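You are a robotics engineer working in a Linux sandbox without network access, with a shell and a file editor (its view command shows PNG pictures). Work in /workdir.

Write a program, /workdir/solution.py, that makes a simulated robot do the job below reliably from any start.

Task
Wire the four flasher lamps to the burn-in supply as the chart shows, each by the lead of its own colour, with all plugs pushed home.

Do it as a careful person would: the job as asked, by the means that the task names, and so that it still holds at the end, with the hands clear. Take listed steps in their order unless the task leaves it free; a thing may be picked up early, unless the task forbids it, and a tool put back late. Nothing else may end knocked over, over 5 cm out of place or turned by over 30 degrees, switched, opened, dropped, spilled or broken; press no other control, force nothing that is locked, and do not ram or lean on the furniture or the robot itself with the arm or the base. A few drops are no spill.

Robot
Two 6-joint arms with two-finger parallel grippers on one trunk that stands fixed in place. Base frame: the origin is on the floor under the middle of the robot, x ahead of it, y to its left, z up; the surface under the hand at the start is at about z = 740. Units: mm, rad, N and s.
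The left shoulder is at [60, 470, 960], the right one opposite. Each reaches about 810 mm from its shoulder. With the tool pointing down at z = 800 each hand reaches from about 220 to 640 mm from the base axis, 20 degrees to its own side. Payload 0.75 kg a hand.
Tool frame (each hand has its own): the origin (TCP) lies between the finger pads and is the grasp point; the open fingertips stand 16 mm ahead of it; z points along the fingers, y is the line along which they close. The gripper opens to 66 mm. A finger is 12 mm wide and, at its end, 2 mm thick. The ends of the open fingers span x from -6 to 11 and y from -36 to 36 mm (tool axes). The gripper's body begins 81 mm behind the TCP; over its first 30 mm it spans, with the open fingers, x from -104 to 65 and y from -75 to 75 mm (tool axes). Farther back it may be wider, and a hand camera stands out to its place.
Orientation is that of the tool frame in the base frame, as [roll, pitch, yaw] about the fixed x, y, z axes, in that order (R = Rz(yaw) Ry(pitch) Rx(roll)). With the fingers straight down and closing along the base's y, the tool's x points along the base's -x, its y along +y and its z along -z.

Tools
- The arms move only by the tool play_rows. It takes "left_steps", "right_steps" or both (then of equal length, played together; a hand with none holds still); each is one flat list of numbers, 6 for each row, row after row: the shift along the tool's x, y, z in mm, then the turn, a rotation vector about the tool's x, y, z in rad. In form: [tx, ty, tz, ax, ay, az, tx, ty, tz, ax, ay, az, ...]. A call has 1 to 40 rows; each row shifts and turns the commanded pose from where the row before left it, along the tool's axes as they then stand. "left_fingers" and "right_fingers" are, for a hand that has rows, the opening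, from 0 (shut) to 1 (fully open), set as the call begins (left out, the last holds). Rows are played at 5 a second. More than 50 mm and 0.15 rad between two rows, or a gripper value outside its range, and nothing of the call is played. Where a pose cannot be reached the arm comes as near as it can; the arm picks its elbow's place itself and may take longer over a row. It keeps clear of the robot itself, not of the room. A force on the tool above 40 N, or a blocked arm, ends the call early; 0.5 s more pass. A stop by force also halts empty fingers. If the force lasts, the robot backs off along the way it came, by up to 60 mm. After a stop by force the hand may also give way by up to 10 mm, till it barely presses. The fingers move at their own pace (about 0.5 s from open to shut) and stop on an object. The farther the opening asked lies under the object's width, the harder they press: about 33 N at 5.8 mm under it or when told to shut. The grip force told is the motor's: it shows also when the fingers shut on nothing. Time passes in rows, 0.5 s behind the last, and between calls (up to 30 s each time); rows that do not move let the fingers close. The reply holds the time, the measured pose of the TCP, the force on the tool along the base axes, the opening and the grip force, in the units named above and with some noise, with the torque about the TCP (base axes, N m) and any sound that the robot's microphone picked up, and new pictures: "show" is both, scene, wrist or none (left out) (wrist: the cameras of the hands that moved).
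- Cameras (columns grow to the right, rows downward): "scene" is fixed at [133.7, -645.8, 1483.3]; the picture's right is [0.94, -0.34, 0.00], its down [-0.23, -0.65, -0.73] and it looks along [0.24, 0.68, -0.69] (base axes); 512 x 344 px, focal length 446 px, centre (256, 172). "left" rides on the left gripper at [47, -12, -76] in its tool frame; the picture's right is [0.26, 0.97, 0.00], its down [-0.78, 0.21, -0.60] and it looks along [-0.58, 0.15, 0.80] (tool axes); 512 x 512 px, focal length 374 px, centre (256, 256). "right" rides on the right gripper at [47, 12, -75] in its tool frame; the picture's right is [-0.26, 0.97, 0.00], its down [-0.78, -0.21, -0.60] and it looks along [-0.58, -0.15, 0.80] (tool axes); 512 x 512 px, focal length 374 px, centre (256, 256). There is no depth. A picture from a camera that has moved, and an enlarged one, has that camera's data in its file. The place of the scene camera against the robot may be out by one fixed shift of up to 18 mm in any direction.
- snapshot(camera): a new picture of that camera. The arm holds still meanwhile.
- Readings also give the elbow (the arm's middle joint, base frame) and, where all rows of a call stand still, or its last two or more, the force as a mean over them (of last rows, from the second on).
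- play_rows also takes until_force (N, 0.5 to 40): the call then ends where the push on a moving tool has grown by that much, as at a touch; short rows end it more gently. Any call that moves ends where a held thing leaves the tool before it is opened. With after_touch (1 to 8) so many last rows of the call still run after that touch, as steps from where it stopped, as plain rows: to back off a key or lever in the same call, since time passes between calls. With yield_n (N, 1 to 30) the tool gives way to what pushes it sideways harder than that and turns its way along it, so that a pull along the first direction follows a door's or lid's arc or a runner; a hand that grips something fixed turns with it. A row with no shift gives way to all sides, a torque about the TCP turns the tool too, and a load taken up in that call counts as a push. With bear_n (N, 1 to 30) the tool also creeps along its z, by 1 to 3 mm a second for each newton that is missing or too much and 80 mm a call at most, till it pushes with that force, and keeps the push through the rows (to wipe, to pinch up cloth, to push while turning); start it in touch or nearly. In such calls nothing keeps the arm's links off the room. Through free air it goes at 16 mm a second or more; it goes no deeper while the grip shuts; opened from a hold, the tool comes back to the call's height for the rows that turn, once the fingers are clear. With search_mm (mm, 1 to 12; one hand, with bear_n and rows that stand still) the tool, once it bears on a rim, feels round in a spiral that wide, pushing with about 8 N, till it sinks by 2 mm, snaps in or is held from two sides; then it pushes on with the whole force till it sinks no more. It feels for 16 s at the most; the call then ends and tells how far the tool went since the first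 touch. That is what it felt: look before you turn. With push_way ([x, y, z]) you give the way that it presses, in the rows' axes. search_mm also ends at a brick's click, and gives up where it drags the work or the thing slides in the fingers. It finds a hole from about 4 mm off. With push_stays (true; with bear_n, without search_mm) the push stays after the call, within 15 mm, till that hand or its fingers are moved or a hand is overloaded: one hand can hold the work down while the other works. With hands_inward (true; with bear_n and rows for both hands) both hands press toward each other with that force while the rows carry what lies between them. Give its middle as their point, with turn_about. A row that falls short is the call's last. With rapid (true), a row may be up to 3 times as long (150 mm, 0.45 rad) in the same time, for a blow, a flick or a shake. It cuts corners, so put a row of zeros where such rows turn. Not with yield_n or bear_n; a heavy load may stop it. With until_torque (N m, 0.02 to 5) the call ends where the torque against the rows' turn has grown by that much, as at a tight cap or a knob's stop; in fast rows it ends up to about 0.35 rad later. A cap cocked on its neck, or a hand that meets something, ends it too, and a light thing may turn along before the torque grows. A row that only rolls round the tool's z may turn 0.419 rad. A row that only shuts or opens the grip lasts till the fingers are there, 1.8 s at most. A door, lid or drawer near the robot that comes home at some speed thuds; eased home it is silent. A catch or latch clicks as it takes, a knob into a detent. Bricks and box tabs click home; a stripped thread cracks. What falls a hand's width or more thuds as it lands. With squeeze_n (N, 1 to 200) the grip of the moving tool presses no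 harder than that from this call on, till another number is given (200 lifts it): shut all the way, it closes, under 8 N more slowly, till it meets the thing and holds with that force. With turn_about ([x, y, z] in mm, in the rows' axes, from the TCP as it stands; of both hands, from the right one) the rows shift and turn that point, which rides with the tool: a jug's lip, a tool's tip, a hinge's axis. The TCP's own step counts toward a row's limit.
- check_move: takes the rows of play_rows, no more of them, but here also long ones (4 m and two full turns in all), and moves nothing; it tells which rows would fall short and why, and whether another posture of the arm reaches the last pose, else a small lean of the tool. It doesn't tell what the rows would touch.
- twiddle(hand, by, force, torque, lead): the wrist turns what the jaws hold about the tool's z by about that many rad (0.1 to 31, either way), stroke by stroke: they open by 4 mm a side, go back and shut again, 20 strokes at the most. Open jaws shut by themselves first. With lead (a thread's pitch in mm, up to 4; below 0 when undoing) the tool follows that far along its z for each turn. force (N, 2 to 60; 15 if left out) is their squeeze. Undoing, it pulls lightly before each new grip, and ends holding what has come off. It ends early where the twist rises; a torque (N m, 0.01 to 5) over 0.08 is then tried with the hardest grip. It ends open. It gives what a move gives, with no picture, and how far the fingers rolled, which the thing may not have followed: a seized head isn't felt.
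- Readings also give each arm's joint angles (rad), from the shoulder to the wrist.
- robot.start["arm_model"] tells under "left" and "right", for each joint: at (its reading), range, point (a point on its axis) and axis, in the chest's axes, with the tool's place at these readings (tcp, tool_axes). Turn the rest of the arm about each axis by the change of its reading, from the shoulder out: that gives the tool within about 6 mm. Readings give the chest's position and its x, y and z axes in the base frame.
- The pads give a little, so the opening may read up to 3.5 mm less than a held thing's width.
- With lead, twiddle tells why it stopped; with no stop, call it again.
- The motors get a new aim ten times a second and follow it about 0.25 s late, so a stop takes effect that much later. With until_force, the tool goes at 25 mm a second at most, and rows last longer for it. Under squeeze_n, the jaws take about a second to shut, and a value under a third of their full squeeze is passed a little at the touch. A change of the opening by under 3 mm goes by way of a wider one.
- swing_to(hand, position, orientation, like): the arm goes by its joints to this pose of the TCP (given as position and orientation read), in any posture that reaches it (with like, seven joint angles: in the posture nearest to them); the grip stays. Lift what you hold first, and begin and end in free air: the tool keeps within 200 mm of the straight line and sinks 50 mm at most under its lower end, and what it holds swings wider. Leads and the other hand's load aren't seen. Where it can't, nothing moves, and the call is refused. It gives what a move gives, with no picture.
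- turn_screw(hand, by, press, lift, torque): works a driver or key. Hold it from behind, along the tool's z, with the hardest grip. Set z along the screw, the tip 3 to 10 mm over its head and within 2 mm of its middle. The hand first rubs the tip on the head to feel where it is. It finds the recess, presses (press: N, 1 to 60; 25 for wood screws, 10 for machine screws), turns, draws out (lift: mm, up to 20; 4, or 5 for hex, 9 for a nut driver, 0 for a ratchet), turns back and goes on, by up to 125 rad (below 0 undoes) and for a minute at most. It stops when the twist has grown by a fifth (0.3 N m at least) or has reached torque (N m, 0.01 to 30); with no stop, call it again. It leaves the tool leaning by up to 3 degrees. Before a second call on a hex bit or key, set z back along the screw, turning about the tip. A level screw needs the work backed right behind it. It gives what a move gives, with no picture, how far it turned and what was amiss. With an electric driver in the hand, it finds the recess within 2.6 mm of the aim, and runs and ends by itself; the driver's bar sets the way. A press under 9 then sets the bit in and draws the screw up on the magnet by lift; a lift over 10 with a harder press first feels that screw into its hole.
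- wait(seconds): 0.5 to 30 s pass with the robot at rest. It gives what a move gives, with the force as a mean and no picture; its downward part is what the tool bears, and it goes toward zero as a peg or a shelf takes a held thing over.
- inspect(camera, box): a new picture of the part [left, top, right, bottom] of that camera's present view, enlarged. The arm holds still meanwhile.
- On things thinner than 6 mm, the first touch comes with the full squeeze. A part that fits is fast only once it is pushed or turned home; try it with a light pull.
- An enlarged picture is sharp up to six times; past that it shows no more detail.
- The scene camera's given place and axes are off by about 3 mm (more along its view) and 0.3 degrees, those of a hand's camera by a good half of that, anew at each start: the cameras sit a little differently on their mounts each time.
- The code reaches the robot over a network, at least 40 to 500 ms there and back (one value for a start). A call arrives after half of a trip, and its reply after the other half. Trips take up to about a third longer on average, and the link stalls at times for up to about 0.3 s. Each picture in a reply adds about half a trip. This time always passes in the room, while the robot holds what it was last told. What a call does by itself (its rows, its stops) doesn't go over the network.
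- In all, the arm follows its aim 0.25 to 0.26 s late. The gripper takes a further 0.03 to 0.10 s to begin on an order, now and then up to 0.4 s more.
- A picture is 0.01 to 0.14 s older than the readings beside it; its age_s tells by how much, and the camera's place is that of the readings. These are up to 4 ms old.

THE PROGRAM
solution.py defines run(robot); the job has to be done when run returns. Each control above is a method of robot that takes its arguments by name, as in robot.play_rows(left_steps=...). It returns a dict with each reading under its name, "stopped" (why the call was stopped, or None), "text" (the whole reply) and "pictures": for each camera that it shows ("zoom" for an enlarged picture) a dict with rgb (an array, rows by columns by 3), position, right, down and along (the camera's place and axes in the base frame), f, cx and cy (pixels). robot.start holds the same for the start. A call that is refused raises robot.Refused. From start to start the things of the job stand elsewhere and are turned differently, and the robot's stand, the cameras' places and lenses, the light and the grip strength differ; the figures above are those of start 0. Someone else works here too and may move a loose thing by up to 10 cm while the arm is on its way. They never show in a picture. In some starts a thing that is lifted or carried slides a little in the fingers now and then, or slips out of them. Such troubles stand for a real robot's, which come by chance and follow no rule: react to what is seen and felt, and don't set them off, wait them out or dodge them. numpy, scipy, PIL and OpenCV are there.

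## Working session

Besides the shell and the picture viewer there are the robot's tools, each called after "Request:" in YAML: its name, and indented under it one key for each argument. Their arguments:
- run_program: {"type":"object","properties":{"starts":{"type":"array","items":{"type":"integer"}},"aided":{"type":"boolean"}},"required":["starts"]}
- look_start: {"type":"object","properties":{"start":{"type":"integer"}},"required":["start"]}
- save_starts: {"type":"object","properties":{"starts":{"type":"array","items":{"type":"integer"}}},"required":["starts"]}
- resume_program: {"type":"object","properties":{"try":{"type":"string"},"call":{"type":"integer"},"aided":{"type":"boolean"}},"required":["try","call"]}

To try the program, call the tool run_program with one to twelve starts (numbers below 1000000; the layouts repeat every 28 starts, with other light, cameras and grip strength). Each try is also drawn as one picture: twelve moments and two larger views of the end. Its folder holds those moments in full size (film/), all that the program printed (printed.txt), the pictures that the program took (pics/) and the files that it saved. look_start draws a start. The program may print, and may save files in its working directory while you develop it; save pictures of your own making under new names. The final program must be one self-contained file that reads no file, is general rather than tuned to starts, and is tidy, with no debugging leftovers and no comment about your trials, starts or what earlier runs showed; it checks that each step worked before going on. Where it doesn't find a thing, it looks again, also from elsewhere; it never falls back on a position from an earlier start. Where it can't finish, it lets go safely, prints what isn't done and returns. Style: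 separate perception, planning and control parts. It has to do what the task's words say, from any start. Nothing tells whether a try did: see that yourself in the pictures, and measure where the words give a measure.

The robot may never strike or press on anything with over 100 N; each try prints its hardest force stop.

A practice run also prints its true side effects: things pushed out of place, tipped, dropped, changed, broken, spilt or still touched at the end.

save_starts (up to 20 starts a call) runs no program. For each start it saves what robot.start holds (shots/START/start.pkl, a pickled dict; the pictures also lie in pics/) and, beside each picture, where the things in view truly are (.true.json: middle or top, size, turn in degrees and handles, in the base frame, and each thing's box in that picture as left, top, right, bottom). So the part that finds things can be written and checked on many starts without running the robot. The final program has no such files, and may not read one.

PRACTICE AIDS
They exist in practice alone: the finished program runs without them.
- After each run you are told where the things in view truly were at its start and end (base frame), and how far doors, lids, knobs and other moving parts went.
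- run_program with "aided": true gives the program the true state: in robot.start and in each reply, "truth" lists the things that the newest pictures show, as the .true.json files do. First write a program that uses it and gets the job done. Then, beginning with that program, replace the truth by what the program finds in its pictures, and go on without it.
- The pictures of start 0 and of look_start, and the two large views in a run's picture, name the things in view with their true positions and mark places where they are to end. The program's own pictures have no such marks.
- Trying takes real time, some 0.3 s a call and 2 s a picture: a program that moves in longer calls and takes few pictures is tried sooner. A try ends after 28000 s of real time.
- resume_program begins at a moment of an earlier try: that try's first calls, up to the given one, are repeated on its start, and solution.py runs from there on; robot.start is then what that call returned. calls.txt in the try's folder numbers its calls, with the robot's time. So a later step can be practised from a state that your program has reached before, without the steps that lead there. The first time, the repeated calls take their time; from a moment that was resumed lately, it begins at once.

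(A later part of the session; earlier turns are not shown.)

```bash
cd /workdir && cat src/f_table.py src/m_arm.py
```

```text
# ======================================================================================
# Perception: the leads on the table
# ======================================================================================

CABLE_LENGTH = 400.0    # from boot to boot
CABLE_STEP = 8.0


@dataclass(eq=False)
class Plug:
    """A loose plug. With no share of its outline seen, it only stands for one, at the end of its cable."""
    colour: str
    pose: Pose
    share: float = 0.0
    cable: np.ndarray = None    # points along its cable from the boot on, a step apart


def patch(xs, ys):
    """Points that fill a level rectangle."""
    return box_points(xs, ys, (0, 0), 2.5)[::2]


def both_sides(xs, ys):
    return np.vstack([patch(xs, ys), patch(xs, ys) * [1, -1, 1]])


def carve(views, grid, slack):
    """For each colour, from 0 to 1, how surely a grid's points lie in that lead; and how many views show them.

    A view that sees a point through another lead counts for a half-hearted yes. The leads are widened by slack pixels.
    """
    logs, weights, count = 0.0, 1e-6, 0
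    for view in views:
        shares = np.array([cv2.dilate(view.colour(c), np.ones((slack + 1, slack + 1))) / 0.5 for c in COLOURS]).clip(0, 1)
        covered = 0.42 * cv2.dilate(shares.max(0), np.ones((2, 2)))
        shown, *shares = view.drape(grid, *np.maximum(shares, covered))
        weight = shown * np.float32(np.minimum(view.f / np.maximum(view.depth(grid), 20), 1))
        logs, weights, count = logs + weight * np.log(np.array(shares) + 0.04), weights + weight, count + shown
    return np.clip(2 * np.exp(logs / weights) - 0.65, 0, 1) * (count > 0), count


def shows_plug(views, socket):
    """From 0 to 1, how surely a plug of its colour stands in a socket; 0.5 where the views don't tell."""
    shares, count = carve(views, (socket.point + patch((-20, -8), (-2, 2)))[None], 0)
    return float(np.where(count >= 2, shares[COLOURS.index(socket.colour)], 0.5).mean())


def view_shifts(views, plugs):
    """For each view, the shift of its camera with which it sees these lying plugs where the other views do."""
    sums, counts = np.zeros((len(views), 3)), np.zeros(len(views))
    for plug in plugs:
        lying = Pose([*plug.pose.p[:2], PLUG_HALF - 0.3], rot_z(plug.pose.yaw))
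        fits = [fit_plug([view], plug.colour, lying, (5, 5, 0.01, 0.1, 0.02, 0.1)) for view in views]
        sure = np.array([share > 0.85 for _, share in fits])
        if sure.sum() >= 4 and plug.pose.p[2] < 8:
            middles = np.array([pose.to_world([-PLUG_BODY / 2, 0, 0]) for pose, _ in fits])[sure]
            sums[sure] += middles.mean(0) - middles
            counts += sure
    return sums / np.maximum(counts, 4)[:, None]


def seated_plug(views, socket):
    """The plug in a socket as these views show it: its pose, and the share of its outline that fits."""
    return fit_plug(views, socket.colour, Pose(socket.point, rot_x(socket.roll)), (4, 1.5, 1.5, 0.3, 0.05, 0.05))


def find_cable(view, colour, place):
    """A place on a cable, shifted across it to where a close view shows it; None if that shows no cable there."""
    x, y = np.meshgrid(np.arange(-5, 6.0), np.arange(-7, 7.1, 0.5))
    shares = sample(view.colour(colour), view.project(place.to_world(np.stack([x, y, 0 * x], -1)))).mean(1)
    shares = ndimage.gaussian_filter1d(shares, 3, mode="constant") - 0.02 * np.abs(y[:, 0])
    return place * Pose([0, y[shares.argmax(), 0], 0]) if shares.max() > 0.35 else None


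def tape_marks(layer):
    """Where a colour forms a band across the table that is wider than a cable, as the tape round the bay does."""
    wide = ndimage.grey_opening(layer, 4)
    return ndimage.maximum_filter(ndimage.uniform_filter(wide, (81, 1)) > 0.5, (89, 7))


class Table:
    """The room over the table in the bench frame, carved into the cells that each lead fills."""

    CORNER, CELL, SIZE = np.array([-350, -420, 2]), np.array([2, 2, 4]), (174, 420, 15)

    def __init__(self, views, sockets):
        self.views = views
        for view, socket in itertools.product(views, sockets):
            if socket.filled:
                view.hide(socket.point + box_points((-PLUG_BOOT, 0), (-7.5, 7.5), (-7.5, 7.5)))
            if socket.kind == "lamp":
                view.hide(socket.point + box_points((0, 0), (-30, 30), (-STRIPE_DROP - 8, -STRIPE_DROP + 8)))
        cells = np.moveaxis(np.indices(self.SIZE), 0, -1) * self.CELL + self.CORNER
        self.grid = cells[:, :, 0] + (PLUG_HALF - self.CORNER[2]) * UP
        self.bay = (self.grid[..., 0] < -12) & (np.abs(self.grid[..., 1]) < 360)
        self.unmarked = np.array([~tape_marks(layer) for layer in carve(views, self.grid * [1, 1, 0], 0)[0]])
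        self.layers = dict(zip(COLOURS, carve(views, self.grid, 0)[0] * self.unmarked))
        shares, count = carve(views, cells.reshape(self.SIZE[0], -1, 3), 1)
        shares, count = shares.reshape(-1, *self.SIZE), count.reshape(self.SIZE)
        shares *= count >= np.where(cells[..., 2] < 8, 1, 2)
        shares[..., :4] = np.minimum(shares[..., :4], np.where(self.unmarked, 1, 0.3)[..., None])
        self.support = dict(zip(COLOURS, shares))
        self.low, self.high = shares[..., :4].max(-1) > 0.65, shares[..., 4:].max(-1) > 0.65
        self.seen = count[..., 0] >= 2
        free = self.seen & (self.unmarked & ~self.low & ~self.high).all(0)
        self.room = ndimage.distance_transform_edt(free) * self.CELL[0]

    def at(self, image, points):
        """What a plan or a volume holds at these points."""
        cells = np.clip(np.rint((points - self.CORNER) / self.CELL).astype(int), 0, np.array(self.SIZE) - 1)
        return image[tuple(np.moveaxis(cells, -1, 0)[:image.ndim])]

    def plug_guesses(self, colour):
        """Poses where a block of this colour has a thin tail, and bare table ahead and at a side or both."""
        layer = self.layers[colour]
        middles = self.grid[(ndimage.uniform_filter(layer, 4) > 0.55) & (np.abs(self.grid[..., 1]) < 380)]
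        body, tail, ahead = patch((-10, 10), (-4, 4)), patch((-32, -14), (-1, 1)), patch((17, 22), (-4, 4))
        flank = np.vstack([patch((-10, 10), (10, 13)), patch((-30, -22), (6, 9))])
        yaws, scores = np.linspace(-np.pi, np.pi, 36, endpoint=False), []
        for yaw in yaws:
            in_body, in_tail, *spilt = (self.at(layer, middles[:, None] + part @ rot_z(yaw).T).mean(1)
                                        for part in (body, tail, ahead, flank, flank * [1, -1, 1]))
            scores.append(0.7 * in_body + 0.3 * in_tail - np.array([0.1, 0.7, 0.3]) @ np.sort(spilt, 0))
        scores = np.array(scores)
        for _ in range(6):
            if scores.size == 0 or scores.max() < 0.45:
                return
            turn, place = np.unravel_index(scores.argmax(), scores.shape)
            yield Pose(middles[place] + 12 * heading(yaws[turn]), rot_z(yaws[turn]))
            alike = np.cos(yaws - yaws[turn]) > -0.5
            offsets = (middles - middles[place]) @ rot_z(yaws[turn])
            scores[np.ix_(alike, (np.abs(offsets[:, 0]) < 20) & (np.abs(offsets[:, 1]) < 9))] = 0

    def surest(self, colour, guesses, others):
        """The plugs that fit at these guesses, the surest first, but for those that lie where the others do."""
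        fits = [Plug(colour, *fit_lying_plug(self.views, colour, guess)) for guess in guesses]
        found, spine = [], patch((-PLUG_TAPER, 0), (0, 0))
        for plug in sorted(fits, key=lambda fit: -fit.share):
            apart = [np.linalg.norm(other.pose.to_world(spine)[:, None] - plug.pose.to_world(spine), axis=2).min()
                     for other in found + others if other.colour == colour]
            if plug.share > 0.45 and min(apart, default=np.inf) > 8:
                found.append(plug)
        return found

    def follow(self, colour, start, yaws, length):
        """The likeliest way of a lead from a point, setting out in one of these headings: a beam search.

        The way gains by running through that lead's cells, once, and loses by bending.
        """
        turns, rises = (axis.ravel() for axis in np.meshgrid(np.linspace(-0.8, 0.8, 9), (-4.0, -2.0, 0.0, 2.0, 4.0)))
        runs, bends = np.sqrt(CABLE_STEP ** 2 - rises ** 2), 0.7 * turns ** 2 + 0.005 * rises ** 2
        yaws = np.array(yaws, float)
        ways, scores = np.tile(start, (len(yaws), 1, 1)), np.zeros(len(yaws))
        for _ in range(int(length / CABLE_STEP)):
            onward = yaws[:, None] + turns
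            steps = np.stack([runs * np.cos(onward), runs * np.sin(onward), rises + 0 * onward], -1)
            ends = ways[:, -1:] + steps
            gain = sum(self.at(self.support[colour], ends - k * steps / 3) for k in range(3)) / 3
            again = (np.linalg.norm(ends[:, :, None, :2] - ways[:, None, :-2, :2], axis=-1) < 5).any(-1)
            total = (scores[:, None] + gain * (1 - 0.7 * again) - bends - 0.002 * ends[..., 2]
                     - 9 * ((ends[..., 2] < 0) | (ends[..., 0] > 0))).ravel()
            order = np.argsort(-total)[:3000]
            states = np.c_[ends.reshape(-1, 3) / [3, 3, 5], wrap(onward.ravel()) / 0.35][order]
            best = order[np.sort(np.unique(np.rint(states), axis=0, return_index=True)[1])[:250]]
            ways = np.concatenate([ways[best // len(turns)], ends.reshape(-1, 1, 3)[best]], 1)
            yaws, scores = onward.ravel()[best], total[best]
        return ways[0]

    def far_end(self, colour, start, yaws):
        """A lead's way from a point as far as it shows, and the pose of a plug that would end there."""
        way = self.follow(colour, start, yaws, CABLE_LENGTH + PLUG_BOOT + CABLE_STEP)
        way = way[:np.argmax(np.cumsum(self.at(self.support[colour], way) - 0.35)) + 1]
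        x, y, _ = way[-1] - way[max(-4, -len(way))]
        return way, Pose([*way[-1, :2], PLUG_HALF], rot_z(np.arctan2(y, x)))

    def hidden_plug(self, colour, other_end, others):
        """The plug at the end of the cable that comes from the pose other_end, or a stand-in for it; or None."""
        if other_end is None:
            start, yaws = peak(ndimage.uniform_filter(self.layers[colour], 3), self.grid, self.bay)[0], np.arange(12) / 2
        else:
            start, yaws = other_end.to_world([-PLUG_BOOT, 0, 0]), [other_end.yaw + np.pi]
        way, end = self.far_end(colour, start, yaws)
        if np.sum(self.at(self.support[colour], way) > 0.65) < 12:
            return None
        plug, *_ = self.surest(colour, [end * Pose([x, 0, 0]) for x in (-12, -4, 4)], others) + [Plug(colour, end)]
        plug.cable = way[::-1][round(PLUG_BOOT / CABLE_STEP):]
        return plug

    def plugs(self, colour, seated, phantoms):
        """The loose plugs of the lead that is in these sockets, leaving out those known as phantoms."""
        found = self.surest(colour, self.plug_guesses(colour), phantoms)[:2 - len(seated)]
        for plug in found:
            boot = plug.pose.to_world([-PLUG_BOOT, 0, 0])
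            plug.cable = self.follow(colour, boot, [plug.pose.yaw + np.pi], CABLE_LENGTH - 2 * CABLE_STEP)
        for _ in range(2 - len(seated) - len(found)):
            ends = [Pose(socket.point) for socket in seated] + [plug.pose for plug in found]
            found += filter(None, [self.hidden_plug(colour, ends[0] if ends else None, found + phantoms)])
        return found

    def overlaps(self):
        """The pairs (lower, upper) of leads where the upper one's colour shows in a gap of the lower one's."""
        ways = np.array([heading(yaw) for yaw in np.linspace(0, np.pi, 12, endpoint=False)])
        counts = Counter()
        for view in self.views:
            shown, *layers = view.drape(self.grid, *[view.colour(c) for c in COLOURS])
            masks = shown & self.bay & self.unmarked & (layers >= np.maximum(np.max(layers, 0), 0.2))
            for lower, upper in itertools.permutations(range(len(COLOURS)), 2):
                apart = masks[lower] & ~ndimage.maximum_filter(masks[upper], 3)
                meet = ndimage.maximum_filter(self.low[upper] | self.high[upper], 3) & ndimage.maximum_filter(apart, 13)
                points = self.grid[masks[upper] & meet][:, None]
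                spanned = [np.all([self.at(apart, points + way * ways) for way in (-gap - 6, -gap, gap, gap + 6)], 0)
                           for gap in (7, 11, 16)]
                counts[COLOURS[lower], COLOURS[upper]] += int(np.any(spanned, (0, 2)).sum())
        log('overlaps', {a[0] + '<' + b[0]: n for (a, b), n in counts.items() if n})
        return {pair for pair, count in counts.items() if count >= max(len(self.views), counts[pair[::-1]] / 3)}

    def hindrance(self, colour, place, half):
        """From 0 to 1, how much other cable lies across a place on a lead, beside it, and in the air above it.

        half is half the lead's width there.
        """
        others = [c != colour for c in COLOURS]
        zones = ((self.low[others], patch((-9, 9), (-half, half)), 3),
                 (self.low, both_sides((-9, 9), (half + 5, half + 9)), 4),
                 (self.high[others], patch((-14, 14), (-18, 18)), 6))
        return np.array([min(1.0, gain * self.at(plans.any(0), place.to_world(zone)).mean())
                         for plans, zone, gain in zones])
# ======================================================================================
# Control: one arm
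# ======================================================================================

class Failed(Exception):
    """A step did not work; the message says which."""


class Arm:
    """Moves one soft arm through true poses, and keeps track of the aim that its rows add to."""

    FULL_OPENING = 66.0
    FRICTION = np.array([0.004, 0.013, 0.006, 0.002, 0.002, 0.003])
    RESOLUTION = np.array([0.0008, 0.0012, 0.0015, 0.003, 0.002, 0.004])    # the least turn worth asking for
    LEARNING = np.array([0.9, 1.0, 0.9, 0.7, 0.7, 0.7])
    STIFFNESS = np.array([90.0, 265.0, 227.0, 40.0, 60.0, 10.0])    # N m per rad

    def __init__(self, robot, side):
        self.robot, self.side = robot, side
        start = robot.start
        self.kin = Kinematics(start["arm_model"][side], start["chest position"])
        self.latched = 0    # plugs heard to snap in during this arm's calls, less those heard to pop out
        self.read(start)
        self.aim = self.q.copy()
        self.bias = np.zeros(6)
        self.gains = np.ones(3)
        self.model = ArmModel(self.kin, self.kin.forward(self.q).inv() * pose_of(start["pictures"][side]))
        self.lookout = self.kin.inverse(mirrored(side, 325, 290, 1065, -1.68, -0.3))

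    def read(self, reply):
        side = self.side
        self.reply, self.heard = reply, str(reply.get("heard"))
        self.latched += self.heard.count("snap") - self.heard.count("pop")
        self.reading = Pose(reply[side + "_position"],
                            Rotation.from_euler("xyz", reply[side + "_orientation"]).as_matrix())
        q = self.kin.inverse(self.reading)
        self.q = np.array(reply[side + "_joint angles"])[Kinematics.JOINTS] if q is None else q
        self.width = reply[side + "_gripper_width"]
        self.force = np.array(reply.get(side + "_mean force", reply[side + "_force"]), float)

    @property
    def pose(self):
        return self.model.tool(self.q)

    def view_of(self, reply, name):
        """A reply's picture at its true pose. The picture's own axes give the newest angles of the wrist."""
        if reply is not self.reply and self.side + "_position" in reply:
            self.read(reply)
        view = View(reply["pictures"][name], self.side, self.q, self.gains)
        axes = view.pose.R @ self.model.mount.R.T
        q = self.kin.inverse(Pose(self.reading.p + self.kin.hand * (axes - self.reading.R)[:, 2], axes))
        if q is not None:
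            view.q = self.q = q
        view.pose = self.model.camera(view.q)
        for sign, shift in itertools.product((1, -1), ((2, 0, 2), (-2, -2, 2))):
            view.hide(self.pose.to_world(finger_points(self.width, sign) + np.multiply(shift, [1, sign, 1])))
        return view

    def look(self):
        return self.view_of(self.robot.snapshot(camera=self.side), self.side)

    def tour(self, poses):
        """Pictures from these poses, as far as it gets to them."""
        views = []
        for pose in poses:
            with suppress(Failed):
                self.move(pose, step=42.0, rest=2, show="wrist")
                views.append(self.view_of(self.reply, self.side))
        return views

    def zoom(self, point, span):
        """An enlarged picture that covers span mm around a point."""
        lens = self.robot.start["pictures"][self.side]
        size = lens["rgb"].shape[0]
        x, y, z = self.model.camera(self.q).to_local(point)
        half = int(np.clip(lens["f"] * span / max(z, 30) / 2, size / 12, size / 2))
        u, v = np.clip(np.array([lens["cx"], lens["cy"]]) + lens["f"] * np.array([x, y]) / max(z, 30), half, size - half)
        box = [int(u) - half, int(v) - half, int(u) + half, int(v) + half]
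        return self.view_of(self.robot.inspect(camera=self.side, box=box), "zoom")

    def send(self, rows, opening=None, **options):
        options[self.side + "_steps"] = [float(x) for row in rows for x in row]
        if opening is not None:
            options[self.side + "_fingers"] = float(np.clip(opening / self.FULL_OPENING, 0, 1))
        try:
            self.read(self.robot.play_rows(**options))
        except self.robot.Refused as refusal:
            self.aim = self.q.copy()
            raise Failed(f"a move of the {self.side} arm was refused: {refusal}") from None
        if self.reply["stopped"] or any("out of reach" in key for key in self.reply):
            self.aim = self.q.copy()
            log('STOP', self.pose.p, self.force, self.width)
            raise Failed(f"the {self.side} arm was stopped: {self.reply['stopped'] or 'out of reach'}")

    def play(self, aims, rest=1, **options):
        """Leads the aim through these postures, in rows as long as they may be."""
        path = [self.aim]
        for aim in aims:
            path += self.joint_path(path[-1], aim, 48.0, 0.145)
        poses = [self.kin.forward(aim) for aim in path]
        steps = [before.inv() * after for before, after in zip(poses, poses[1:])]
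        rows = [np.r_[step.p, log_rot(step.R)] for step in steps] + [np.zeros(6)] * rest
        self.aim = path[-1]
        for first in range(0, len(rows), 40):
            self.send(rows[first:first + 40], **options)

    def joint_path(self, start, goal, shift, turn):
        """Even steps to the goal, each within this shift and turn of the tool."""
        count = 1
        while True:
            path = [start + (goal - start) * k / count for k in range(count + 1)]
            poses = [self.kin.forward(q) for q in path]
            need = max(max(np.linalg.norm(b.p - a.p) / shift, np.linalg.norm(log_rot(a.R.T @ b.R)) / turn)
                       for a, b in zip(poses, poses[1:]))
            if need <= 1:
                return path[1:]
            count = max(count + 1, int(count * need))

    def posture(self, pose):
        q = self.model.joints_for(pose)
        if self.kin.margin(q) < -0.07:
            raise Failed(f"the {self.side} hand can't reach a pose on its way")
        return q

    def line(self, start, pose, step):
        """Postures that take the tool straight to a pose, turning it as the joints would on their own way there."""
        origin, postures = self.model.tool(start).p, self.joint_path(start, self.posture(pose), step, 0.11)
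        for k, q in enumerate(postures, 1):
            straight = self.model.joints_for(Pose(origin + (pose.p - origin) * k / len(postures), self.model.tool(q).R))
            fit = self.kin.margin(straight) > min(0, self.kin.margin(q)) and np.abs(straight - q).max() < 0.6
            yield straight if fit else q

    def move(self, *poses, step=30.0, **options):
        """Through true poses. Each joint is aimed ahead by its friction and by the sag it last showed."""
        start, aims = self.q, []
        at, lag, way = self.q, self.aim - self.q, np.zeros(6)
        for pose in poses:
            for q in self.line(at, pose, step):
                turns = np.abs(q - at) > self.RESOLUTION
                way = np.where(turns, np.sign(q - at), way)
                lag = np.where(turns, self.bias + way * self.friction(q), lag)
                aims.append(q + lag)
                at = q
        self.play(aims, **options)
        gain = 1.0 if np.abs(at - start)[:3].max() > 0.1 else 0.6
        self.bias += gain * self.LEARNING * np.clip(at - self.q, -0.015, 0.015) * (way != 0)

    def press(self, pose, point, force):
        """Aims at a pose, and beyond it by what the soft joints need for that point to push with this force.

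        The arm is several times stiffer along its reach than across it, so a plain shift would push askew.
        """
        q = self.posture(pose)
        way = np.sign(self.posture(pose.shifted(np.asarray(force) / 20)) - q)
        aim = q + self.bias + way * self.friction(q) + self.model.torques(q, point, force) / self.STIFFNESS
        self.play(self.joint_path(self.aim, aim, 9.0, 0.11), rest=2)

    def friction(self, q):
        """By how much each turning joint trails its aim; the shoulder's share grows with the reach."""
        reach = np.hypot(*(self.kin.chain(q)[1][3] - self.kin.shoulder)[:2])
        return self.FRICTION * [1, reach / 500, 1, 1, 1, 1]

    def withdraw(self):
        """Opens the hand and takes it to its lookout, high over its own half of the table."""
        self.move(self.model.tool(self.lookout), step=42.0, opening=self.FULL_OPENING, rest=2)

    def grip(self, opening, rows=3, **options):
        self.send([np.zeros(6)] * rows, opening, **options)
        return self.width
```

```bash
cd /workdir && cat src/k_plan.py
```

```text
# ======================================================================================
# Planning
# ======================================================================================

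GRIP_DEPTH = 11.5    # how far ahead of the TCP a plug's axis lies between the fingers
CABLE_DEPTH = 10.3    # the same for a cable, at which the fingertips just meet the table
CARRY_HEIGHT = 62.0
HAND_LIFT = 115.0    # raised by this, an empty hand passes over supply and lamps
LEAD_SPAN = 290.0    # how far a plug may be taken from its lead's other plug
AIRBORNE = 105.0    # so far from the fronts, the cable of a plug that is in hangs above the table
ARC = np.array([[0, 1], [-37, 1], [-100, 0.72], [-160, 0.4], [-195, 0]])    # a wired lead: x, and its share of the span
REGRIP_COST = 1.6
BAY_POINTS = box_points((-250, -10), (-300, 300), (4, 30), 30.0)


def mirrored(side, x, y, z, yaw, tilt, roll=0.0):
    """A pose of the left hand, or its mirror image for the right one."""
    sign = 1 if side == "left" else -1
    return Pose([x, sign * y, z], tool_axes(sign * yaw, tilt, sign * roll))


def insight(view, pose):
    """How well a camera at this pose fixes each point of the bay, along each direction."""
    view = copy.copy(view)
    view.pose, rays = pose, unit(BAY_POINTS - pose.p)
    weight = view.sees(BAY_POINTS) * np.minimum(view.f / np.linalg.norm(BAY_POINTS - pose.p, axis=1), 1.2) ** 2
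    return (np.eye(3) - rays[:, :, None] * rays[:, None, :]) * weight[:, None, None]


def overviews(models, views):
    """For each hand, the two poses whose pictures add most to its view from the lookout."""
    known, options, chosen = 0.03 * np.eye(3), {}, {side: [] for side in SIDES}
    for view in views:
        model, known = models[view.side], known + insight(view, view.pose)
        tools = [model.base * mirrored(view.side, x, y, TABLE_GUESS + 250, *angles) for x, y, *angles in itertools.product(
            (240, 300, 360), (70, 150, 230, 310), (-1.9, -1.6, -1.3), np.linspace(-0.6, 0.2, 5), np.linspace(-0.4, 0.4, 5))]
        options[view.side] = [(tool, insight(view, tool * model.mount)) for tool in tools if model.margin(tool) > 0.12]
    for side in SIDES * 2:
        tool, gain = max(options[side], key=lambda option: np.linalg.slogdet(known + option[1])[1].sum())
        known = known + gain
        chosen[side].append(tool)
    return chosen


def viewpoints(model, side, target, distances, count, taken):
    """Tool poses that look at a target, from postures unlike each other and those taken."""
    sign, options, taken = (1 if side == "left" else -1), [], list(taken)
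    for yaw, tilt, roll, distance in itertools.product(np.linspace(-1.1, 1.1, 9), (-0.1, 0.15, 0.4, 0.65),
                                                       np.linspace(-0.5, 0.5, 5), distances):
        axes = tool_axes(yaw, tilt, roll)
        pose = Pose(target - axes @ model.mount.to_world([0, 0, distance]), axes)
        in_base = model.base.inv() * pose
        x, y, z = in_base.to_world(hand_points(66)).T
        if (np.all(z > TABLE_GUESS + np.where(x > 420, 150, 90)) and in_base.p[0] > 220 and sign * in_base.p[1] > -30
                and model.margin(pose) > 0.12):
            options.append((model.joints_for(pose), pose))
    for _ in range(min(count, len(options))):
        q, pose = max(options, key=lambda option: min(
            np.linalg.norm((option[0] - other) * [2, 1.5, 1.5, 1, 1.5, 0.6]) for other in taken))
        taken.append(q)
        yield pose


@dataclass
class Hold:
    """A way to take a lead: at a place that lies so far back from the front of its plug."""
    side: str
    place: Pose
    back: float
    tool: Pose
    name: tuple
    cost: float

    @property
    def on_body(self):
        return self.back < PLUG_BODY

    @property
    def held(self):
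        """The plug's pose in the tool frame, with the cable drawn straight."""
        return self.tool.inv() * self.place * Pose([self.back, 0, PLUG_HALF - self.place.p[2]])


@dataclass
class Move:
    """Take a plug by this hold and bring it to this pose: into a socket, or onto the table."""
    plug: Plug
    hold: Hold
    goal: Pose
    socket: Socket
    cost: float


def tool_on(place, tilt, lean, depth):
    """The tool pose with the fingers on both sides of a place's x axis."""
    axes = tool_axes(place.yaw, tilt, lean)
    return Pose(place.p - depth * axes[:, 2], axes)


USUAL_HOLD = tool_on(Pose([-GRIP_BACK, 0, 0]), 0.35, 0, GRIP_DEPTH).inv()    # a plug's pose in the tool frame


class Planner:
    """Chooses the next move in the bench frame, from what the arms can reach and what lies in the way."""

    def __init__(self, models, sockets):
        self.models, self.sockets = models, sockets
        self.failures, self.cleared = Counter(), Counter()
        self.errand, self.laid = None, []    # the socket being worked toward, and where its plug has been laid

    def forget_failures(self, colour):
        """Holds that failed are worth a new try once their lead lies differently."""
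        self.failures = Counter({name: count for name, count in self.failures.items() if name[0] != colour})

    def obstacles(self, but=None):
        """Boxes, as their low and high corners, round the supply, the lamps and the plugs that are in."""
        boxes = [((0, -96, 0), (160, 96, 85))]
        for socket in self.sockets:
            x, y, z = socket.point
            if socket.kind == "lamp":
                boxes += [((x, y - 30, 0), (x + 60, y + 30, 59)), ((x + 6, y - 24, 59), (x + 54, y + 24, 108))]
            if socket.filled and socket is not but:
                boxes.append(((x - PLUG_BOOT, y - 7, z - 7), (x, y + 7, z + 7)))
        return np.array(boxes, float)

    def clearance(self, tool, opening, but=None):
        points, boxes = tool.to_world(hand_points(opening))[:, None], self.obstacles(but)
        return np.linalg.norm(np.maximum(np.maximum(boxes[:, 0] - points, points - boxes[:, 1]), 0), axis=2).min()

    def strain(self, side, tools):
        """The cost of these poses for an arm: small well within its reach, endless beyond it."""
        margin = min(self.models[side].margin(tool) for tool in tools)
        return np.inf if margin < 0.01 else max(0.0, 0.2 - margin) * 4

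    def table_cost(self, side, tool, opening):
        """The cost of coming down to the table in this pose."""
        cost = self.strain(side, [tool, tool.shifted(HAND_LIFT * UP)])
        if cost < np.inf:
            clearance = min(self.clearance(tool.shifted(height * UP), opening) for height in (0, 15, 30, 50, 75))
            cost += np.inf if clearance < 2 else max(0.0, 8 - clearance) * 0.2
        return cost

    def body_holds(self, plug, table, tilts):
        place = place_on(plug.pose, GRIP_BACK)
        hindrance = table.hindrance(plug.colour, place, PLUG_HALF) @ [6, 2.5, 1.5]
        for side, tilt, lean in itertools.product(SIDES if plug.share else (), tilts, (0, -0.22, 0.22)):
            tool, name = tool_on(place, tilt, lean, GRIP_DEPTH), (plug.colour, "body", side)
            cost = self.table_cost(side, tool, 24) + abs(tilt - 0.35) + 4 * abs(lean) + hindrance + 2 * self.failures[name]
            if cost < np.inf:
                yield Hold(side, place, GRIP_BACK, tool, name, cost)

    def cable_holds(self, plug, table):
        for back, place in cable_places(plug):
            hindrance = table.hindrance(plug.colour, place, CABLE_RADIUS + 1.5 * (back < PLUG_BOOT)) @ [8, 8, 2]
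            for side, tilt, lean in itertools.product(SIDES, (0, 0.3, -0.3), (0, -0.25, 0.25, -0.5, 0.5)):
                tool, name = tool_on(place, tilt, lean, CABLE_DEPTH + 8 * abs(tilt)), (plug.colour, back // 30, side)
                cost = (self.table_cost(side, tool, 16) + 1.4 + 0.02 * back + 3 * abs(tilt) + 2 * abs(lean)
                        + hindrance + 2 * self.failures[name])
                if cost < np.inf:
                    yield Hold(side, place, back, tool, name, cost)

    def way_up(self, hold, tool):
        """The shift that lifts a lead: away from the fronts, and by its cable, back from under what covers the plug."""
        for retreat in (0,) if hold.on_body else (45, 20, 0):
            shift = (CARRY_HEIGHT - PLUG_HALF) * UP - retreat * hold.place.R[:, 0]
            shift[0] = min(shift[0], -70 - tool.p[0])
            if self.strain(hold.side, [tool.shifted(shift), tool.shifted(shift * [0.5, 0.5, 0.4])]) < np.inf:
                break
        return shift

    def way_in(self, side, held, socket):
        """The best roll for a plug held like this to go into a socket, with its cost."""
        best = (0.0, np.inf)
        for roll in np.linspace(-0.6, 0.6, 13):
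            tools = [Pose(socket.point + offset, rot_x(roll)) * held.inv()
                     for offset in ((3, 0, 0), (-25, 0, 0), (-80, 0, CARRY_HEIGHT - SOCKET_HEIGHT))]
            cost = self.strain(side, tools) + 3 * roll ** 2
            if cost < best[1]:
                clearance = self.clearance(tools[0].shifted([-3, 0, 0]), 18, socket)
                cost += np.inf if clearance < 2 else max(0.0, 5 - clearance) * 0.2
                best = min(best, (roll, cost), key=lambda option: option[1])
        return best

    def turn_cost(self, side, first, second):
        """Grows with the hand's turn between two poses, which would curl the lead if it went the long way round."""
        start, end = (self.models[side].joints_for(tool) for tool in (first, second))
        yaws = np.unwrap([self.models[side].tool(start + (end - start) * k / 4).yaw for k in range(5)])
        return 0.2 * abs(yaws[-1] - yaws[0]) + 4 * (abs(yaws[-1] - yaws[0]) > np.pi)

    def direct(self, plug, socket, table):
        """The best move that puts a plug into a socket with one hand; None if there is none."""
        best = None
        for hold in sorted(self.body_holds(plug, table, (0.35, 0.5, 0.65)), key=lambda hold: hold.cost):
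            if best and best.cost < hold.cost:
                break
            held = held_by(hold.tool, plug.pose)
            roll, cost = self.way_in(hold.side, held, socket)
            if cost < np.inf:
                goal = Pose(socket.point, rot_x(roll))
                cost += hold.cost + self.turn_cost(hold.side, hold.tool, goal * held.inv())
                if not best or cost < best.cost:
                    best = Move(plug, hold, goal, socket, cost)
        return best

    def partner(self, socket):
        return next(other for other in self.sockets if other.colour == socket.colour and other is not socket)

    def room_left(self, socket, points):
        """How far these points of the table stay clear of the cable that will come with a plug in this socket."""
        other = self.partner(socket)
        x = np.arange(0, ARC[-1, 0], -3.0)
        if socket.kind == "lamp" or other.filled:
            middle, half = (socket.point[1] + other.point[1]) / 2, (socket.point[1] - other.point[1]) / 2
            y = half * np.interp(-x, -ARC[:, 0], ARC[:, 1])
            x, y = np.tile(x, 2), middle + np.r_[y, -y]
        else:
            x = x[x > 25 - AIRBORNE]
            y = socket.point[1]
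        needed = np.interp(-x, (AIRBORNE - 40, AIRBORNE + 20), (42, 20))
        return np.min(np.hypot(points[..., :1] - x, points[..., 1:2] - y) - needed, -1)

    def anchor(self, plug, plugs):
        """Where the other end of a plug's lead is."""
        ends = [socket.point - [PLUG_BOOT, 0, 0] for socket in self.sockets
                if socket.colour == plug.colour and socket.filled]
        return ends[0] if ends else (mate_of(plug, plugs) or plug).pose.p

    def spots(self, plug, socket, table, anchor, onward):
        """Free places on the table for a plug, with their costs, the cheapest first.

        Onward, they lie on the plug's way to the socket; else they are clear of the cable that will come there.
        """
        x, y, yaw = (axis.ravel() for axis in np.meshgrid(np.arange(-235, -60, 13.0), np.arange(-285, 286, 15.0),
                                                          np.linspace(-1.75, 1.75, 11)))
        points, along = np.stack([x, y, np.full_like(x, PLUG_HALF)], 1), np.stack([np.cos(yaw), np.sin(yaw), 0 * x], 1)
        grips, way = points - GRIP_BACK * along, np.linalg.norm(points - plug.pose.p, axis=1)
        room = np.min([table.at(table.room, points + s * along) for s in (6, -8, -22, -36)], 0)
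        cost = (0.5 * (np.abs(wrap(yaw - plug.pose.yaw)) + np.abs(yaw) - abs(plug.pose.yaw)) + 0.2 * np.abs(yaw)
                + 0.1 * np.maximum(0, 28 - room) + 0.02 * np.maximum(0, -200 - grips[:, 0])
                + (0.01 if onward else 0.03) * np.maximum(0, x + AIRBORNE)
                + 1.5 * (crossings(plug.pose.p, points, plug.cable[4:]) % 2))
        fit = (room > 14) & (grips[:, 0] > -240) & (np.linalg.norm(points - 40 * along - anchor, axis=1) < LEAD_SPAN)
        if onward:
            cost += 0.002 * (way + np.linalg.norm(points - socket.point, axis=1)
                             - np.linalg.norm(plug.pose.p - socket.point))
        else:
            cost += 0.008 * way
            fit &= (self.room_left(socket, grips) > 12) & (way > (25 if plug.share else 70))
        for before in self.laid:
            cost += 0.6 * (np.linalg.norm(points - before, axis=1) < 45)
        return [(Pose(points[k], rot_z(yaw[k])), cost[k]) for k in np.flatnonzero(fit)[np.argsort(cost[fit])]]

    def to_table(self, plug, socket, table, anchor, onward, bound=np.inf):
        """The best move, if cheaper than bound, that lays a plug down: where a hand can take it onward, or aside."""
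        holds = sorted([*self.body_holds(plug, table, (0.35, 0.6, 0.1, -0.2)), *self.cable_holds(plug, table)],
                       key=lambda hold: hold.cost)
        holds = list({hold.name: hold for hold in reversed(holds)}.values())[::-1][:6]
        last_leg = {side: self.way_in(side, USUAL_HOLD, socket)[1] if onward else 0.0 for side in SIDES}
        best = None
        for spot, spot_cost in self.spots(plug, socket, table, anchor, onward)[:1500] if holds else []:
            if REGRIP_COST + spot_cost + holds[0].cost + min(last_leg.values()) >= bound:
                break
            regrip = spot * USUAL_HOLD.inv()
            next_cost = min(last_leg[side] + self.strain(side, [regrip, regrip.shifted(HAND_LIFT * UP)]) for side in SIDES)
            if REGRIP_COST + spot_cost + next_cost + holds[0].cost >= bound or self.clearance(regrip, 24) < 8:
                continue
            for hold in holds:
                cost = REGRIP_COST + spot_cost + next_cost + hold.cost
                if cost < bound:
                    tool = spot * hold.held.inv()
                    taut = np.linalg.norm(tool.p - anchor) + hold.back > LEAD_SPAN + PLUG_BOOT + 10
                    cost += np.inf if taut else self.table_cost(hold.side, tool, 24)
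                    if cost < bound and (cost := cost + self.turn_cost(hold.side, hold.tool, tool)) < bound:
                        best, bound = Move(plug, hold, spot, None, cost), cost
        return best

    def best_move(self, plug, socket, table, anchor):
        """Straight into the socket, or by way of the table where that is much easier."""
        direct = self.direct(plug, socket, table)
        bound = direct.cost - len(self.laid) * (socket is self.errand) if direct else np.inf
        if bound < REGRIP_COST:
            return direct
        return self.to_table(plug, socket, table, anchor, plug.share > 0, bound) or direct

    def in_the_way(self, plug, socket, plugs):
        """The other plugs on which the cable would come to lie, those nearest to the fronts first."""
        dragged = mate_of(plug, plugs) if socket.kind == "lamp" else None
        others = [other for other in plugs if other not in (plug, dragged) and self.cleared[other.colour] < 4
                  and self.room_left(socket, other.pose.to_world([-GRIP_BACK, 0, 0])) < 0]
        return sorted(others, key=lambda other: -other.pose.p[0])

    def delay(self, plug, socket, plugs, buried):
        """A cost that sets the order: top leads before those under them, and those near the fronts before others."""
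        other, mate = self.partner(socket), mate_of(plug, plugs)
        cost = 4 * (plug.colour in buried) + sum(0.7 + 3 * (p.colour in buried) for p in self.in_the_way(plug, socket, plugs))
        if socket is self.errand and (not self.laid or np.linalg.norm(plug.pose.p - self.laid[-1]) < 80):
            cost -= 4
        if other.filled:
            return cost + 2.5
        begun = sum(s.filled and not self.partner(s).filled for s in self.sockets)
        cost += 1 + begun + 1.5 * (socket.kind == "lamp") - max(plug.pose.p[0], (mate or plug).pose.p[0]) / 40
        if mate:
            springs_to_edge = mate.pose.p[0] < min(-165, plug.pose.p[0] - 10)
            cost += 6 * crosses_itself(plug, mate, socket, other) + 4 * springs_to_edge
        return cost

    def next_move(self, plugs, table):
        """The cheapest move that brings the job on, or one that first clears a plug out of that move's way."""
        waiting = {socket.colour for socket in self.sockets if not socket.filled}
        buried = {lower for lower, upper in table.overlaps() if upper in waiting}
        tasks = sorted([(self.delay(plug, socket, plugs, buried), plug, socket) for plug in plugs
                        for socket in self.sockets if socket.colour == plug.colour and not socket.filled],
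                       key=lambda task: task[0])
        log('tasks', [(round(float(d), 1), p.colour[0], int(p.pose.p[0]), s.kind[0]) for d, p, s in tasks[:5]])
        best, least = None, np.inf
        for delay, plug, socket in tasks:
            move = self.best_move(plug, socket, table, self.anchor(plug, plugs)) if delay < least else None
            if move and delay + move.cost / 2 < least:
                best, least = (move, socket), delay + move.cost / 2
        if best is None:
            return None
        move, socket = best
        if socket is not self.errand:
            self.errand, self.laid = socket, []
        for other in self.in_the_way(move.plug, socket, plugs):
            aside = self.to_table(other, socket, table, self.anchor(other, plugs), False, 9.0)
            if aside:
                self.cleared[other.colour] += 1
                return aside
        if move.socket is None:
            self.laid.append(move.goal.p)
        return move


def mate_of(plug, plugs):
    return next((other for other in plugs if other.colour == plug.colour and other is not plug), None)


def place_on(plug, back):
    """The level frame on the axis of a lying plug, so far behind its front face."""
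    x, y, z = plug.to_world([-back, 0, 0])
    return Pose([x, y, max(z, PLUG_HALF - 1)], rot_z(plug.yaw))


def cable_places(plug):
    """Where a lead can be taken behind its plug's body: how far back, and the level frame there that faces the plug."""
    if plug.share:
        yield 32, place_on(plug.pose, 32)
    for k in range(2, min(len(plug.cable) - 1, 22), 2):
        (x, y, z), along = plug.cable[k], plug.cable[k - 1] - plug.cable[k + 1]
        if z < 16 and abs(along[2]) < 7:
            yield PLUG_BOOT + k * CABLE_STEP, Pose([x, y, max(CABLE_RADIUS, z - 4)], rot_z(np.arctan2(along[1], along[0])))


def crossings(start, ends, line):
    """How often the straight way from a start to each of these ends crosses a line of points, seen from above."""
    def left_of(a, b, point):
        return np.cross(b - a, point - a)[..., 2] > 0

    ends, a, b = ends[:, None], line[:-1], line[1:]
    return ((left_of(start, ends, a) != left_of(start, ends, b)) & (left_of(a, b, start) != left_of(a, b, ends))).sum(1)


def held_by(tool, plug):
    """A plug's pose in the frame of the tool that shuts on it: the fingers centre it and turn its sides to theirs."""
    seen = tool.inv() * plug
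    along = unit(seen.R[:, 0] * [1, 0, 1])
    return Pose(seen.p * [1, 0, 1], np.array([along, [0, 1, 0], np.cross(along, [0, 1, 0])]).T)


def crosses_itself(plug, mate, socket, other):
    """Whether a lead would end in a curl with this plug in this socket and its mate in the other."""
    on_left = np.cross(plug.pose.R[:, 0] + mate.pose.R[:, 0], plug.pose.p - mate.pose.p)[2] > 0
    return on_left != (socket.point[1] > other.point[1])
```

```bash
cd /workdir && cat src/n_skills.py src/y_job.py
```

```text
# ======================================================================================
# Control: the steps of the job
# ======================================================================================

def survey(arms):
    """Calibrates both arms on pictures of the bench, finds the sockets and reads the chart.

    From then on the arms move in the bench frame. Returns the sockets.
    """
    models = {side: arm.model for side, arm in arms.items()}
    views, supply = [], []
    for arm in arms.values():
        retire(arm)
    for attempt in range(5):
        for side, arm in arms.items():
            sign = 1 if side == "left" else -1
            if supply:
                sights = [(np.mean(supply, 0) + [10, sign * 200, 20], (200, 260, 320), 2),
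                          (np.mean(supply, 0) + [20, 0, 30], (190, 250, 310), 3)]
            else:
                sights = [([580, sign * 60 * attempt, TABLE_GUESS + 70], (340, 400, 460), 5)]
            for target, distances, count in sights:
                taken = [arm.lookout] + [view.q for view in views if view.side == side]
                views += arm.tour(viewpoints(arm.model, side, target, distances, count, taken))
            retire(arm)
            arm.gains[:] = white_gains([view.rgb for view in views if view.side == side])
        for view in views:
            view.layers.clear()
        points, fits = calibrate(models, views, feature_tracks(views))
        views_used = [view for view, count in zip(views, fits) if count >= 20]
        supply, lamps = find_front(views_used, points)
        log('survey', len(points), fits.astype(int), len(supply), list(lamps))
        if len(lamps) == 4 and min(sum(view.side == side for view in views_used) for side in SIDES) >= 7:
            bench = bench_frame(supply, lamps)
            order = read_chart(views_used, bench)
            if order:
                for model in models.values():
                    model.base = bench.inv()
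                return [Socket(kind, colour, bench.to_local(point)) for colour, supply_point in zip(order, supply)
                        for kind, point in (("supply", supply_point), ("lamp", lamps[colour]))]
    raise Failed("the supply, the four lamps and the chart were not all found")


BODY_WIDTHS = (9.0, 14.2)    # what the opening reads on a plug, held by its sides or askew
DOUBLE_WIDTHS = (4.6, 8.0)    # what it reads on two cables side by side
LEAST_WIDTH = 0.8    # under this, the fingers hold not even a cable


class NotThere(Failed):
    """A close look did not show what the look from afar had shown."""


def pick_up(arm, plug, hold, planner):
    """Takes a lead by a hold, aimed anew from close by, and lifts it. Returns the plug's pose in the tool frame."""
    opening = 24 if hold.on_body else 16
    roomy = min(planner.clearance(hold.tool.shifted(height * UP), 40) for height in (48, 70, 95)) > 3
    arm.move(hold.tool.shifted(HAND_LIFT * UP), hold.tool.shifted(48 * UP), opening=40 if roomy else opening, rest=2)
    view = arm.zoom(hold.place.p, 80)
    if hold.on_body:
        pose, share = fit_lying_plug([view], plug.colour, plug.pose.shifted(max(0, PLUG_HALF - plug.pose.p[2]) * UP))
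        place = place_on(pose, GRIP_BACK) if share > 0.4 else None
        log('hover', share, plug.pose.to_local(pose.p), pose.p[2], log_rot(pose.R.T @ rot_z(pose.yaw)) * 57.3)
    else:
        pose, place = None, find_cable(view, plug.colour, hold.place)
        log('hover cable', place and hold.place.to_local(place.p))
    keep('hover', view, pose)
    if place is None:
        raise NotThere(f"the {plug.colour} lead is not where it was seen")
    tool = place * hold.place.inv() * hold.tool
    arm.move(tool.shifted(18 * UP), opening=opening, step=15.0)
    arm.move(tool.shifted(9 * UP))
    arm.move(tool, step=5.0)
    if np.linalg.norm(arm.pose.p - tool.p - (0 if hold.on_body else 1.2) * UP) > 2:
        log('again', arm.pose.p - tool.p)
        arm.move(tool)
    log('miss', arm.pose.p - tool.p)
    width = arm.grip(0)
    log('grip', width)
    doubled = hold.back > PLUG_BOOT and DOUBLE_WIDTHS[0] < width < DOUBLE_WIDTHS[1]
    if doubled or not (BODY_WIDTHS[0] if hold.on_body else LEAST_WIDTH) < width < BODY_WIDTHS[1]:
        raise Failed(f"the fingers shut to {width:.1f} mm, which is not the {plug.colour} lead")
    held = held_by(arm.pose, pose) if hold.on_body else hold.held
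    shift = planner.way_up(hold, arm.pose)
    arm.move(arm.pose.shifted(12 * UP), arm.pose.shifted(shift * [0.5, 0.5, 0.4]), arm.pose.shifted(shift), step=14.0)
    check_hold(arm, BODY_WIDTHS[0] if hold.on_body else LEAST_WIDTH)
    return held


def check_hold(arm, least):
    if arm.width < least:
        raise Failed(f"the lead slipped in the {arm.side} hand")


def lay_down(arm, spot, held):
    """Brings what the hand holds to a pose on the table, and lets go there.

    A plug that hangs by its cable is drawn backward on its way down, so that it lies stretched out.
    """
    tool = spot * held.inv()
    ahead = spot.R[:, 0] * (arm.width < BODY_WIDTHS[0]) * 20
    arm.move(tool.shifted((CARRY_HEIGHT - PLUG_HALF) * UP + ahead), step=22.0)
    check_hold(arm, LEAST_WIDTH)
    arm.move(tool.shifted(14 * UP + ahead / 2), step=15.0)
    arm.move(tool.shifted(2 * UP), step=6.0)
    arm.grip(22)
    arm.move(tool.shifted(30 * UP), tool.shifted(HAND_LIFT * UP))


def let_go(arm):
    """Lays down what the hand still holds, away from the sockets, and raises the hand."""
    with suppress(Failed):
        if arm.pose.p[2] > 35 and LEAST_WIDTH < arm.width < BODY_WIDTHS[1]:
            arm.move(arm.pose.shifted([min(0, -AIRBORNE - 25 - arm.pose.p[0]), 0, 0]), step=12.0)
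            arm.move(arm.pose.shifted(min(0, (28 if arm.width > BODY_WIDTHS[0] else 50) - arm.pose.p[2]) * UP), step=8.0)
    with suppress(Failed):
        arm.grip(max(arm.width, 20))
        arm.move(arm.pose.shifted(max(0, HAND_LIFT - arm.pose.p[2]) * UP), step=20.0)


def retire(arm):
    """Takes the hand to its lookout; if something stops it, it lets go, rises and tries again."""
    for _ in range(2):
        with suppress(Failed):
            return arm.withdraw()
        let_go(arm)
    arm.withdraw()


class Insertion:
    """Guides a plug in the hand into its socket, by the hand's camera and then by feel."""

    VIEW_GAP = 15.0    # from this far before the socket, its rim shows beyond the plug

    def __init__(self, arm, socket, held, planner):
        self.arm, self.socket, self.held, self.planner = arm, socket, held, planner
        self.hole, self.roll = socket.point.copy(), 0.0

    @property
    def tip(self):
        """Where the pin's tip is, from the middle of the socket's mouth."""
        return (self.arm.pose * self.held).to_world(PIN_TIP) - self.hole

    def tool_at(self, depth, y=0.0, z=0.0):
        return Pose(self.hole + [depth - PIN, y, z], rot_x(self.roll)) * self.held.inv()

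    def choose_roll(self):
        self.roll, cost = self.planner.way_in(self.arm.side, self.held, self.socket)
        if cost == np.inf:
            raise Failed(f"the plug lies so in the hand that it can't go into {self.socket}")

    def sight(self):
        """Comes up to the socket and measures both it and the plug in one picture. False if they need a new look."""
        arm = self.arm
        _, y, z = rot_x(self.roll)[:, 1] * (-3 if arm.side == "left" else 3)
        arm.move(self.tool_at(-38, y, z + 5), self.tool_at(-self.VIEW_GAP, y, z), step=15.0, rest=2)
        check_hold(arm, BODY_WIDTHS[0])
        view = arm.zoom((arm.pose * self.held).to_world([-3, 0, 0]), 62)
        pose, share = fit_held_plug(view, self.socket.colour, arm.pose * self.held, askew=arm.width > 11.9)
        hole = find_socket(view, self.socket, self.hole)
        change = (arm.pose * self.held).inv() * pose
        log('sight', round(share, 2), change.p, log_rot(change.R) * 57.3, 'hole', None if hole is None else hole - self.socket.point, 'roll', round(self.roll, 2))
        keep('sight', view, pose, hole)
        if share < 0.4:
            raise Failed(f"the {self.socket.colour} plug does not show between the fingers")
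        self.held = arm.pose.inv() * pose
        if np.linalg.norm(change.to_world(PIN_TIP) - PIN_TIP) > 5.5:
            self.choose_roll()
            return False
        if hole is not None:
            self.hole = hole
        return True

    def push(self, force, depth, aside):
        """Aims the pin's tip at a depth and pushes with a force. True if the plug snaps home."""
        tool = self.tool_at(depth, *aside)
        self.arm.press(tool, (tool * self.held).to_world(PIN_TIP), [force, 0, 0])
        log('   push', force, self.tip, round(self.arm.force[0]), self.arm.heard)
        return "snap" in self.arm.heard

    def drive(self, aside):
        """Pushes harder step by step, for as long as the pin is on its way in. True once it has snapped home."""
        for force, least in ((6, -np.inf), (10, 0.3), (13, 0.8), (17, 2.5), (21, 2.5)):
            depth, *here = self.tip
            if not least < depth < PIN + 4:
                break
            if self.push(force, depth + 1.5, here if depth > 2.5 else aside):
                return True
        return False

    def enter(self, aside):
        for depth in (-9, -5, -2):
            self.arm.move(self.tool_at(depth, *aside))
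        log('   before', self.tip)
        return self.push(2, 2.5, aside) or self.drive(aside)

    def holds(self):
        """Pushes a last time, and tries the plug with a light pull."""
        latched, (depth, *here) = self.arm.latched, self.tip
        self.push(12, depth, here)
        depth, *here = self.tip
        self.push(-4, depth - 0.5, here)
        held = self.tip[0] > depth - 4 and self.arm.latched >= latched
        self.push(0, self.tip[0], here)
        return held

    def back_out(self):
        for _ in range(6):
            depth, *here = self.tip
            if depth > -2:
                self.push(-5, depth - 3, here)

    def release(self):
        self.socket.filled, self.socket.roll = True, self.roll
        self.arm.grip(19)
        self.arm.move(self.arm.pose.nudged([0, 0, -22, 0, 0, 0]), step=8.0)
        self.arm.move(self.arm.pose.shifted([-30, 0, 70]))

    def run(self):
        self.choose_roll()
        self.arm.move(self.tool_at(-70, 0, CARRY_HEIGHT - SOCKET_HEIGHT), step=22.0)
        for aside in ((0, 0), (0, 0), (0, 0), (0, 1.3), (0, -1.3), (1.3, 0), (-1.3, 0)):
            if not self.sight():
                continue
            if self.enter(aside) and self.holds():
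                return self.release()
            if self.tip[0] < 2.5:
                self.hole[0] += np.clip(self.tip[0], -2, 2)
            self.back_out()
        raise Failed(f"the plug would not go into {self.socket}")

    def repeat(self):
        """Takes the plug again where it stands in the socket, and pushes it home."""
        arm = self.arm
        self.choose_roll()
        tool = self.tool_at(PIN - 3)
        arm.move(tool.nudged([0, 0, -22, 0, 0, 0]).shifted([-30, 0, 70]), opening=21)
        arm.move(tool.nudged([0, 0, -22, 0, 0, 0]), tool.nudged([0, 0, -6, 0, 0, 0]), step=10.0)
        arm.move(tool)
        arm.grip(0)
        check_hold(arm, BODY_WIDTHS[0])
        self.drive((0, 0))
        if not self.holds():
            raise Failed(f"the plug does not hold in {self.socket}")
        self.release()
# ======================================================================================
# Control: the job
# ======================================================================================

class Job:
    """Looks at the table, makes the next move, and looks again, until all plugs are home."""

    MOST_MOVES = 70

    def __init__(self, robot):
        self.arms = {side: Arm(robot, side) for side in SIDES}
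        self.sockets, self.planner, self.overviews = [], None, {}
        self.insertions = {}    # the last one for each socket
        self.doubted = []    # sockets with a plug that may not be home
        self.written_off = 0    # by how much the count of plugs heard to latch is known to be too high
        self.phantoms = []    # plugs that were not there at a close look

    @property
    def open_sockets(self):
        return [socket for socket in self.sockets if not socket.filled]

    @property
    def unlatched(self):
        """How many of the plugs that are in have not latched, by the sounds."""
        return (sum(socket.filled for socket in self.sockets) + self.written_off
                - sum(arm.latched for arm in self.arms.values()))

    def prepare(self):
        self.sockets = survey(self.arms)
        models = {side: arm.model for side, arm in self.arms.items()}
        self.planner = Planner(models, self.sockets)
        self.overviews = overviews(models, [arm.look() for arm in self.arms.values()])

    def pictures(self, closely):
        """The bay from the lookouts and the overviews, or else from nearer and from other sides."""
        views = []
        for side, arm in self.arms.items():
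            if closely:
                target = np.array([-120, 90 if side == "left" else -90, 0])
                views += arm.tour(viewpoints(arm.model, side, target, (230, 280), 2, [arm.lookout]))
            else:
                views += [arm.look(), *arm.tour(self.overviews[side])]
            retire(arm)
        return views

    def check_sockets(self, views):
        """Notes plugs that have come out of their sockets, and those that stand in them without being fast."""
        for socket in self.insertions:
            share = shows_plug(views, socket)
            log('socket', socket.colour, socket.kind, share) if socket.filled != (share > 0.5) or 0.2 < share < 0.9 else 0
            if socket.filled and share < 0.3:
                print(f"The plug has come out of {socket}.")
                socket.filled = False
            elif not socket.filled and share > 0.85:
                socket.filled = True
                self.doubted.append(socket)
        self.doubted = [socket for socket in self.doubted if socket.filled]
        if self.unlatched > 0 and not self.doubted:
            self.doubted = sorted((socket for socket in self.sockets if socket.filled),
                                  key=lambda socket: seated_plug(views, socket)[0].p[0] - socket.point[0])
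        self.written_off -= min(0, self.unlatched)

    def find_plugs(self, table):
        return [plug for colour in dict.fromkeys(socket.colour for socket in self.open_sockets) for plug in table.plugs(
            colour, [socket for socket in self.sockets if socket.colour == colour and socket.filled], self.phantoms)]

    def look(self, closely):
        """The table and the loose plugs on it. If one doesn't show, it looks again from nearer."""
        views = self.pictures(False)
        self.check_sockets(views)
        table = Table(views, self.sockets)
        plugs = self.find_plugs(table)
        if closely or sum(plug.share > 0 for plug in plugs) < len(self.open_sockets):
            table = Table(views + self.pictures(True), self.sockets)
            plugs = self.find_plugs(table)
        return table, plugs

    def make(self, move):
        arm, colour = self.arms[move.hold.side], move.plug.colour
        try:
            held = pick_up(arm, move.plug, move.hold, self.planner)
            if move.socket:
                self.insertions[move.socket] = Insertion(arm, move.socket, held, self.planner)
                self.insertions[move.socket].run()
            else:
                lay_down(arm, move.goal, held)
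            self.planner.forget_failures(colour)
            self.phantoms = [plug for plug in self.phantoms if plug.colour != colour]
        except Failed as trouble:
            print(f"Trying again, as {trouble}.")
            self.planner.failures[move.hold.name] += 1
            if isinstance(trouble, NotThere) and move.hold.on_body:
                self.phantoms.append(move.plug)
            let_go(arm)
        retire(arm)

    def secure(self):
        """Pushes the first doubted plug home. The doubt ends when all have been heard to latch, or been pushed."""
        insertion = self.insertions[self.doubted[0]]
        try:
            insertion.repeat()
            self.doubted = self.doubted[1:] if self.unlatched > 0 else []
            self.written_off -= 0 if self.doubted else self.unlatched
        except Failed as trouble:
            print(f"Trying again, as {trouble}.")
            self.doubted = self.doubted[1:] + self.doubted[:1]
            let_go(insertion.arm)
        retire(insertion.arm)

    def wire(self):
        stuck = 0
        for _ in range(self.MOST_MOVES):
            table, plugs = self.look(closely=stuck > 0)
            move = None if self.doubted else self.planner.next_move(plugs, table)
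            note_table(self, table, plugs, move)
            if self.doubted:
                self.secure()
            elif move:
                stuck = 0
                self.make(move)
            elif self.open_sockets and stuck < 3:
                stuck, self.phantoms = stuck + 1, []
            else:
                return
        self.check_sockets(self.pictures(False))

    def run(self):
        try:
            self.prepare()
            checkpoint(self)
            self.wire()
        except Failed as trouble:
            print(f"Giving up, as {trouble}.")
            for arm in self.arms.values():
                let_go(arm)
                with suppress(Failed):
                    arm.withdraw()
        self.report()

    def report(self):
        for socket in self.open_sockets:
            print(f"Not done: there is no plug in {socket}.")
        for socket in self.doubted:
            print(f"Not done: the plug in {socket} may not be home.")
        if not self.sockets:
            print("Not done: no lamp is wired.")
        elif not self.open_sockets and not self.doubted:
            print("All four lamps are wired, and all eight plugs are home.")


def run(robot):
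    Job(robot).run()
```

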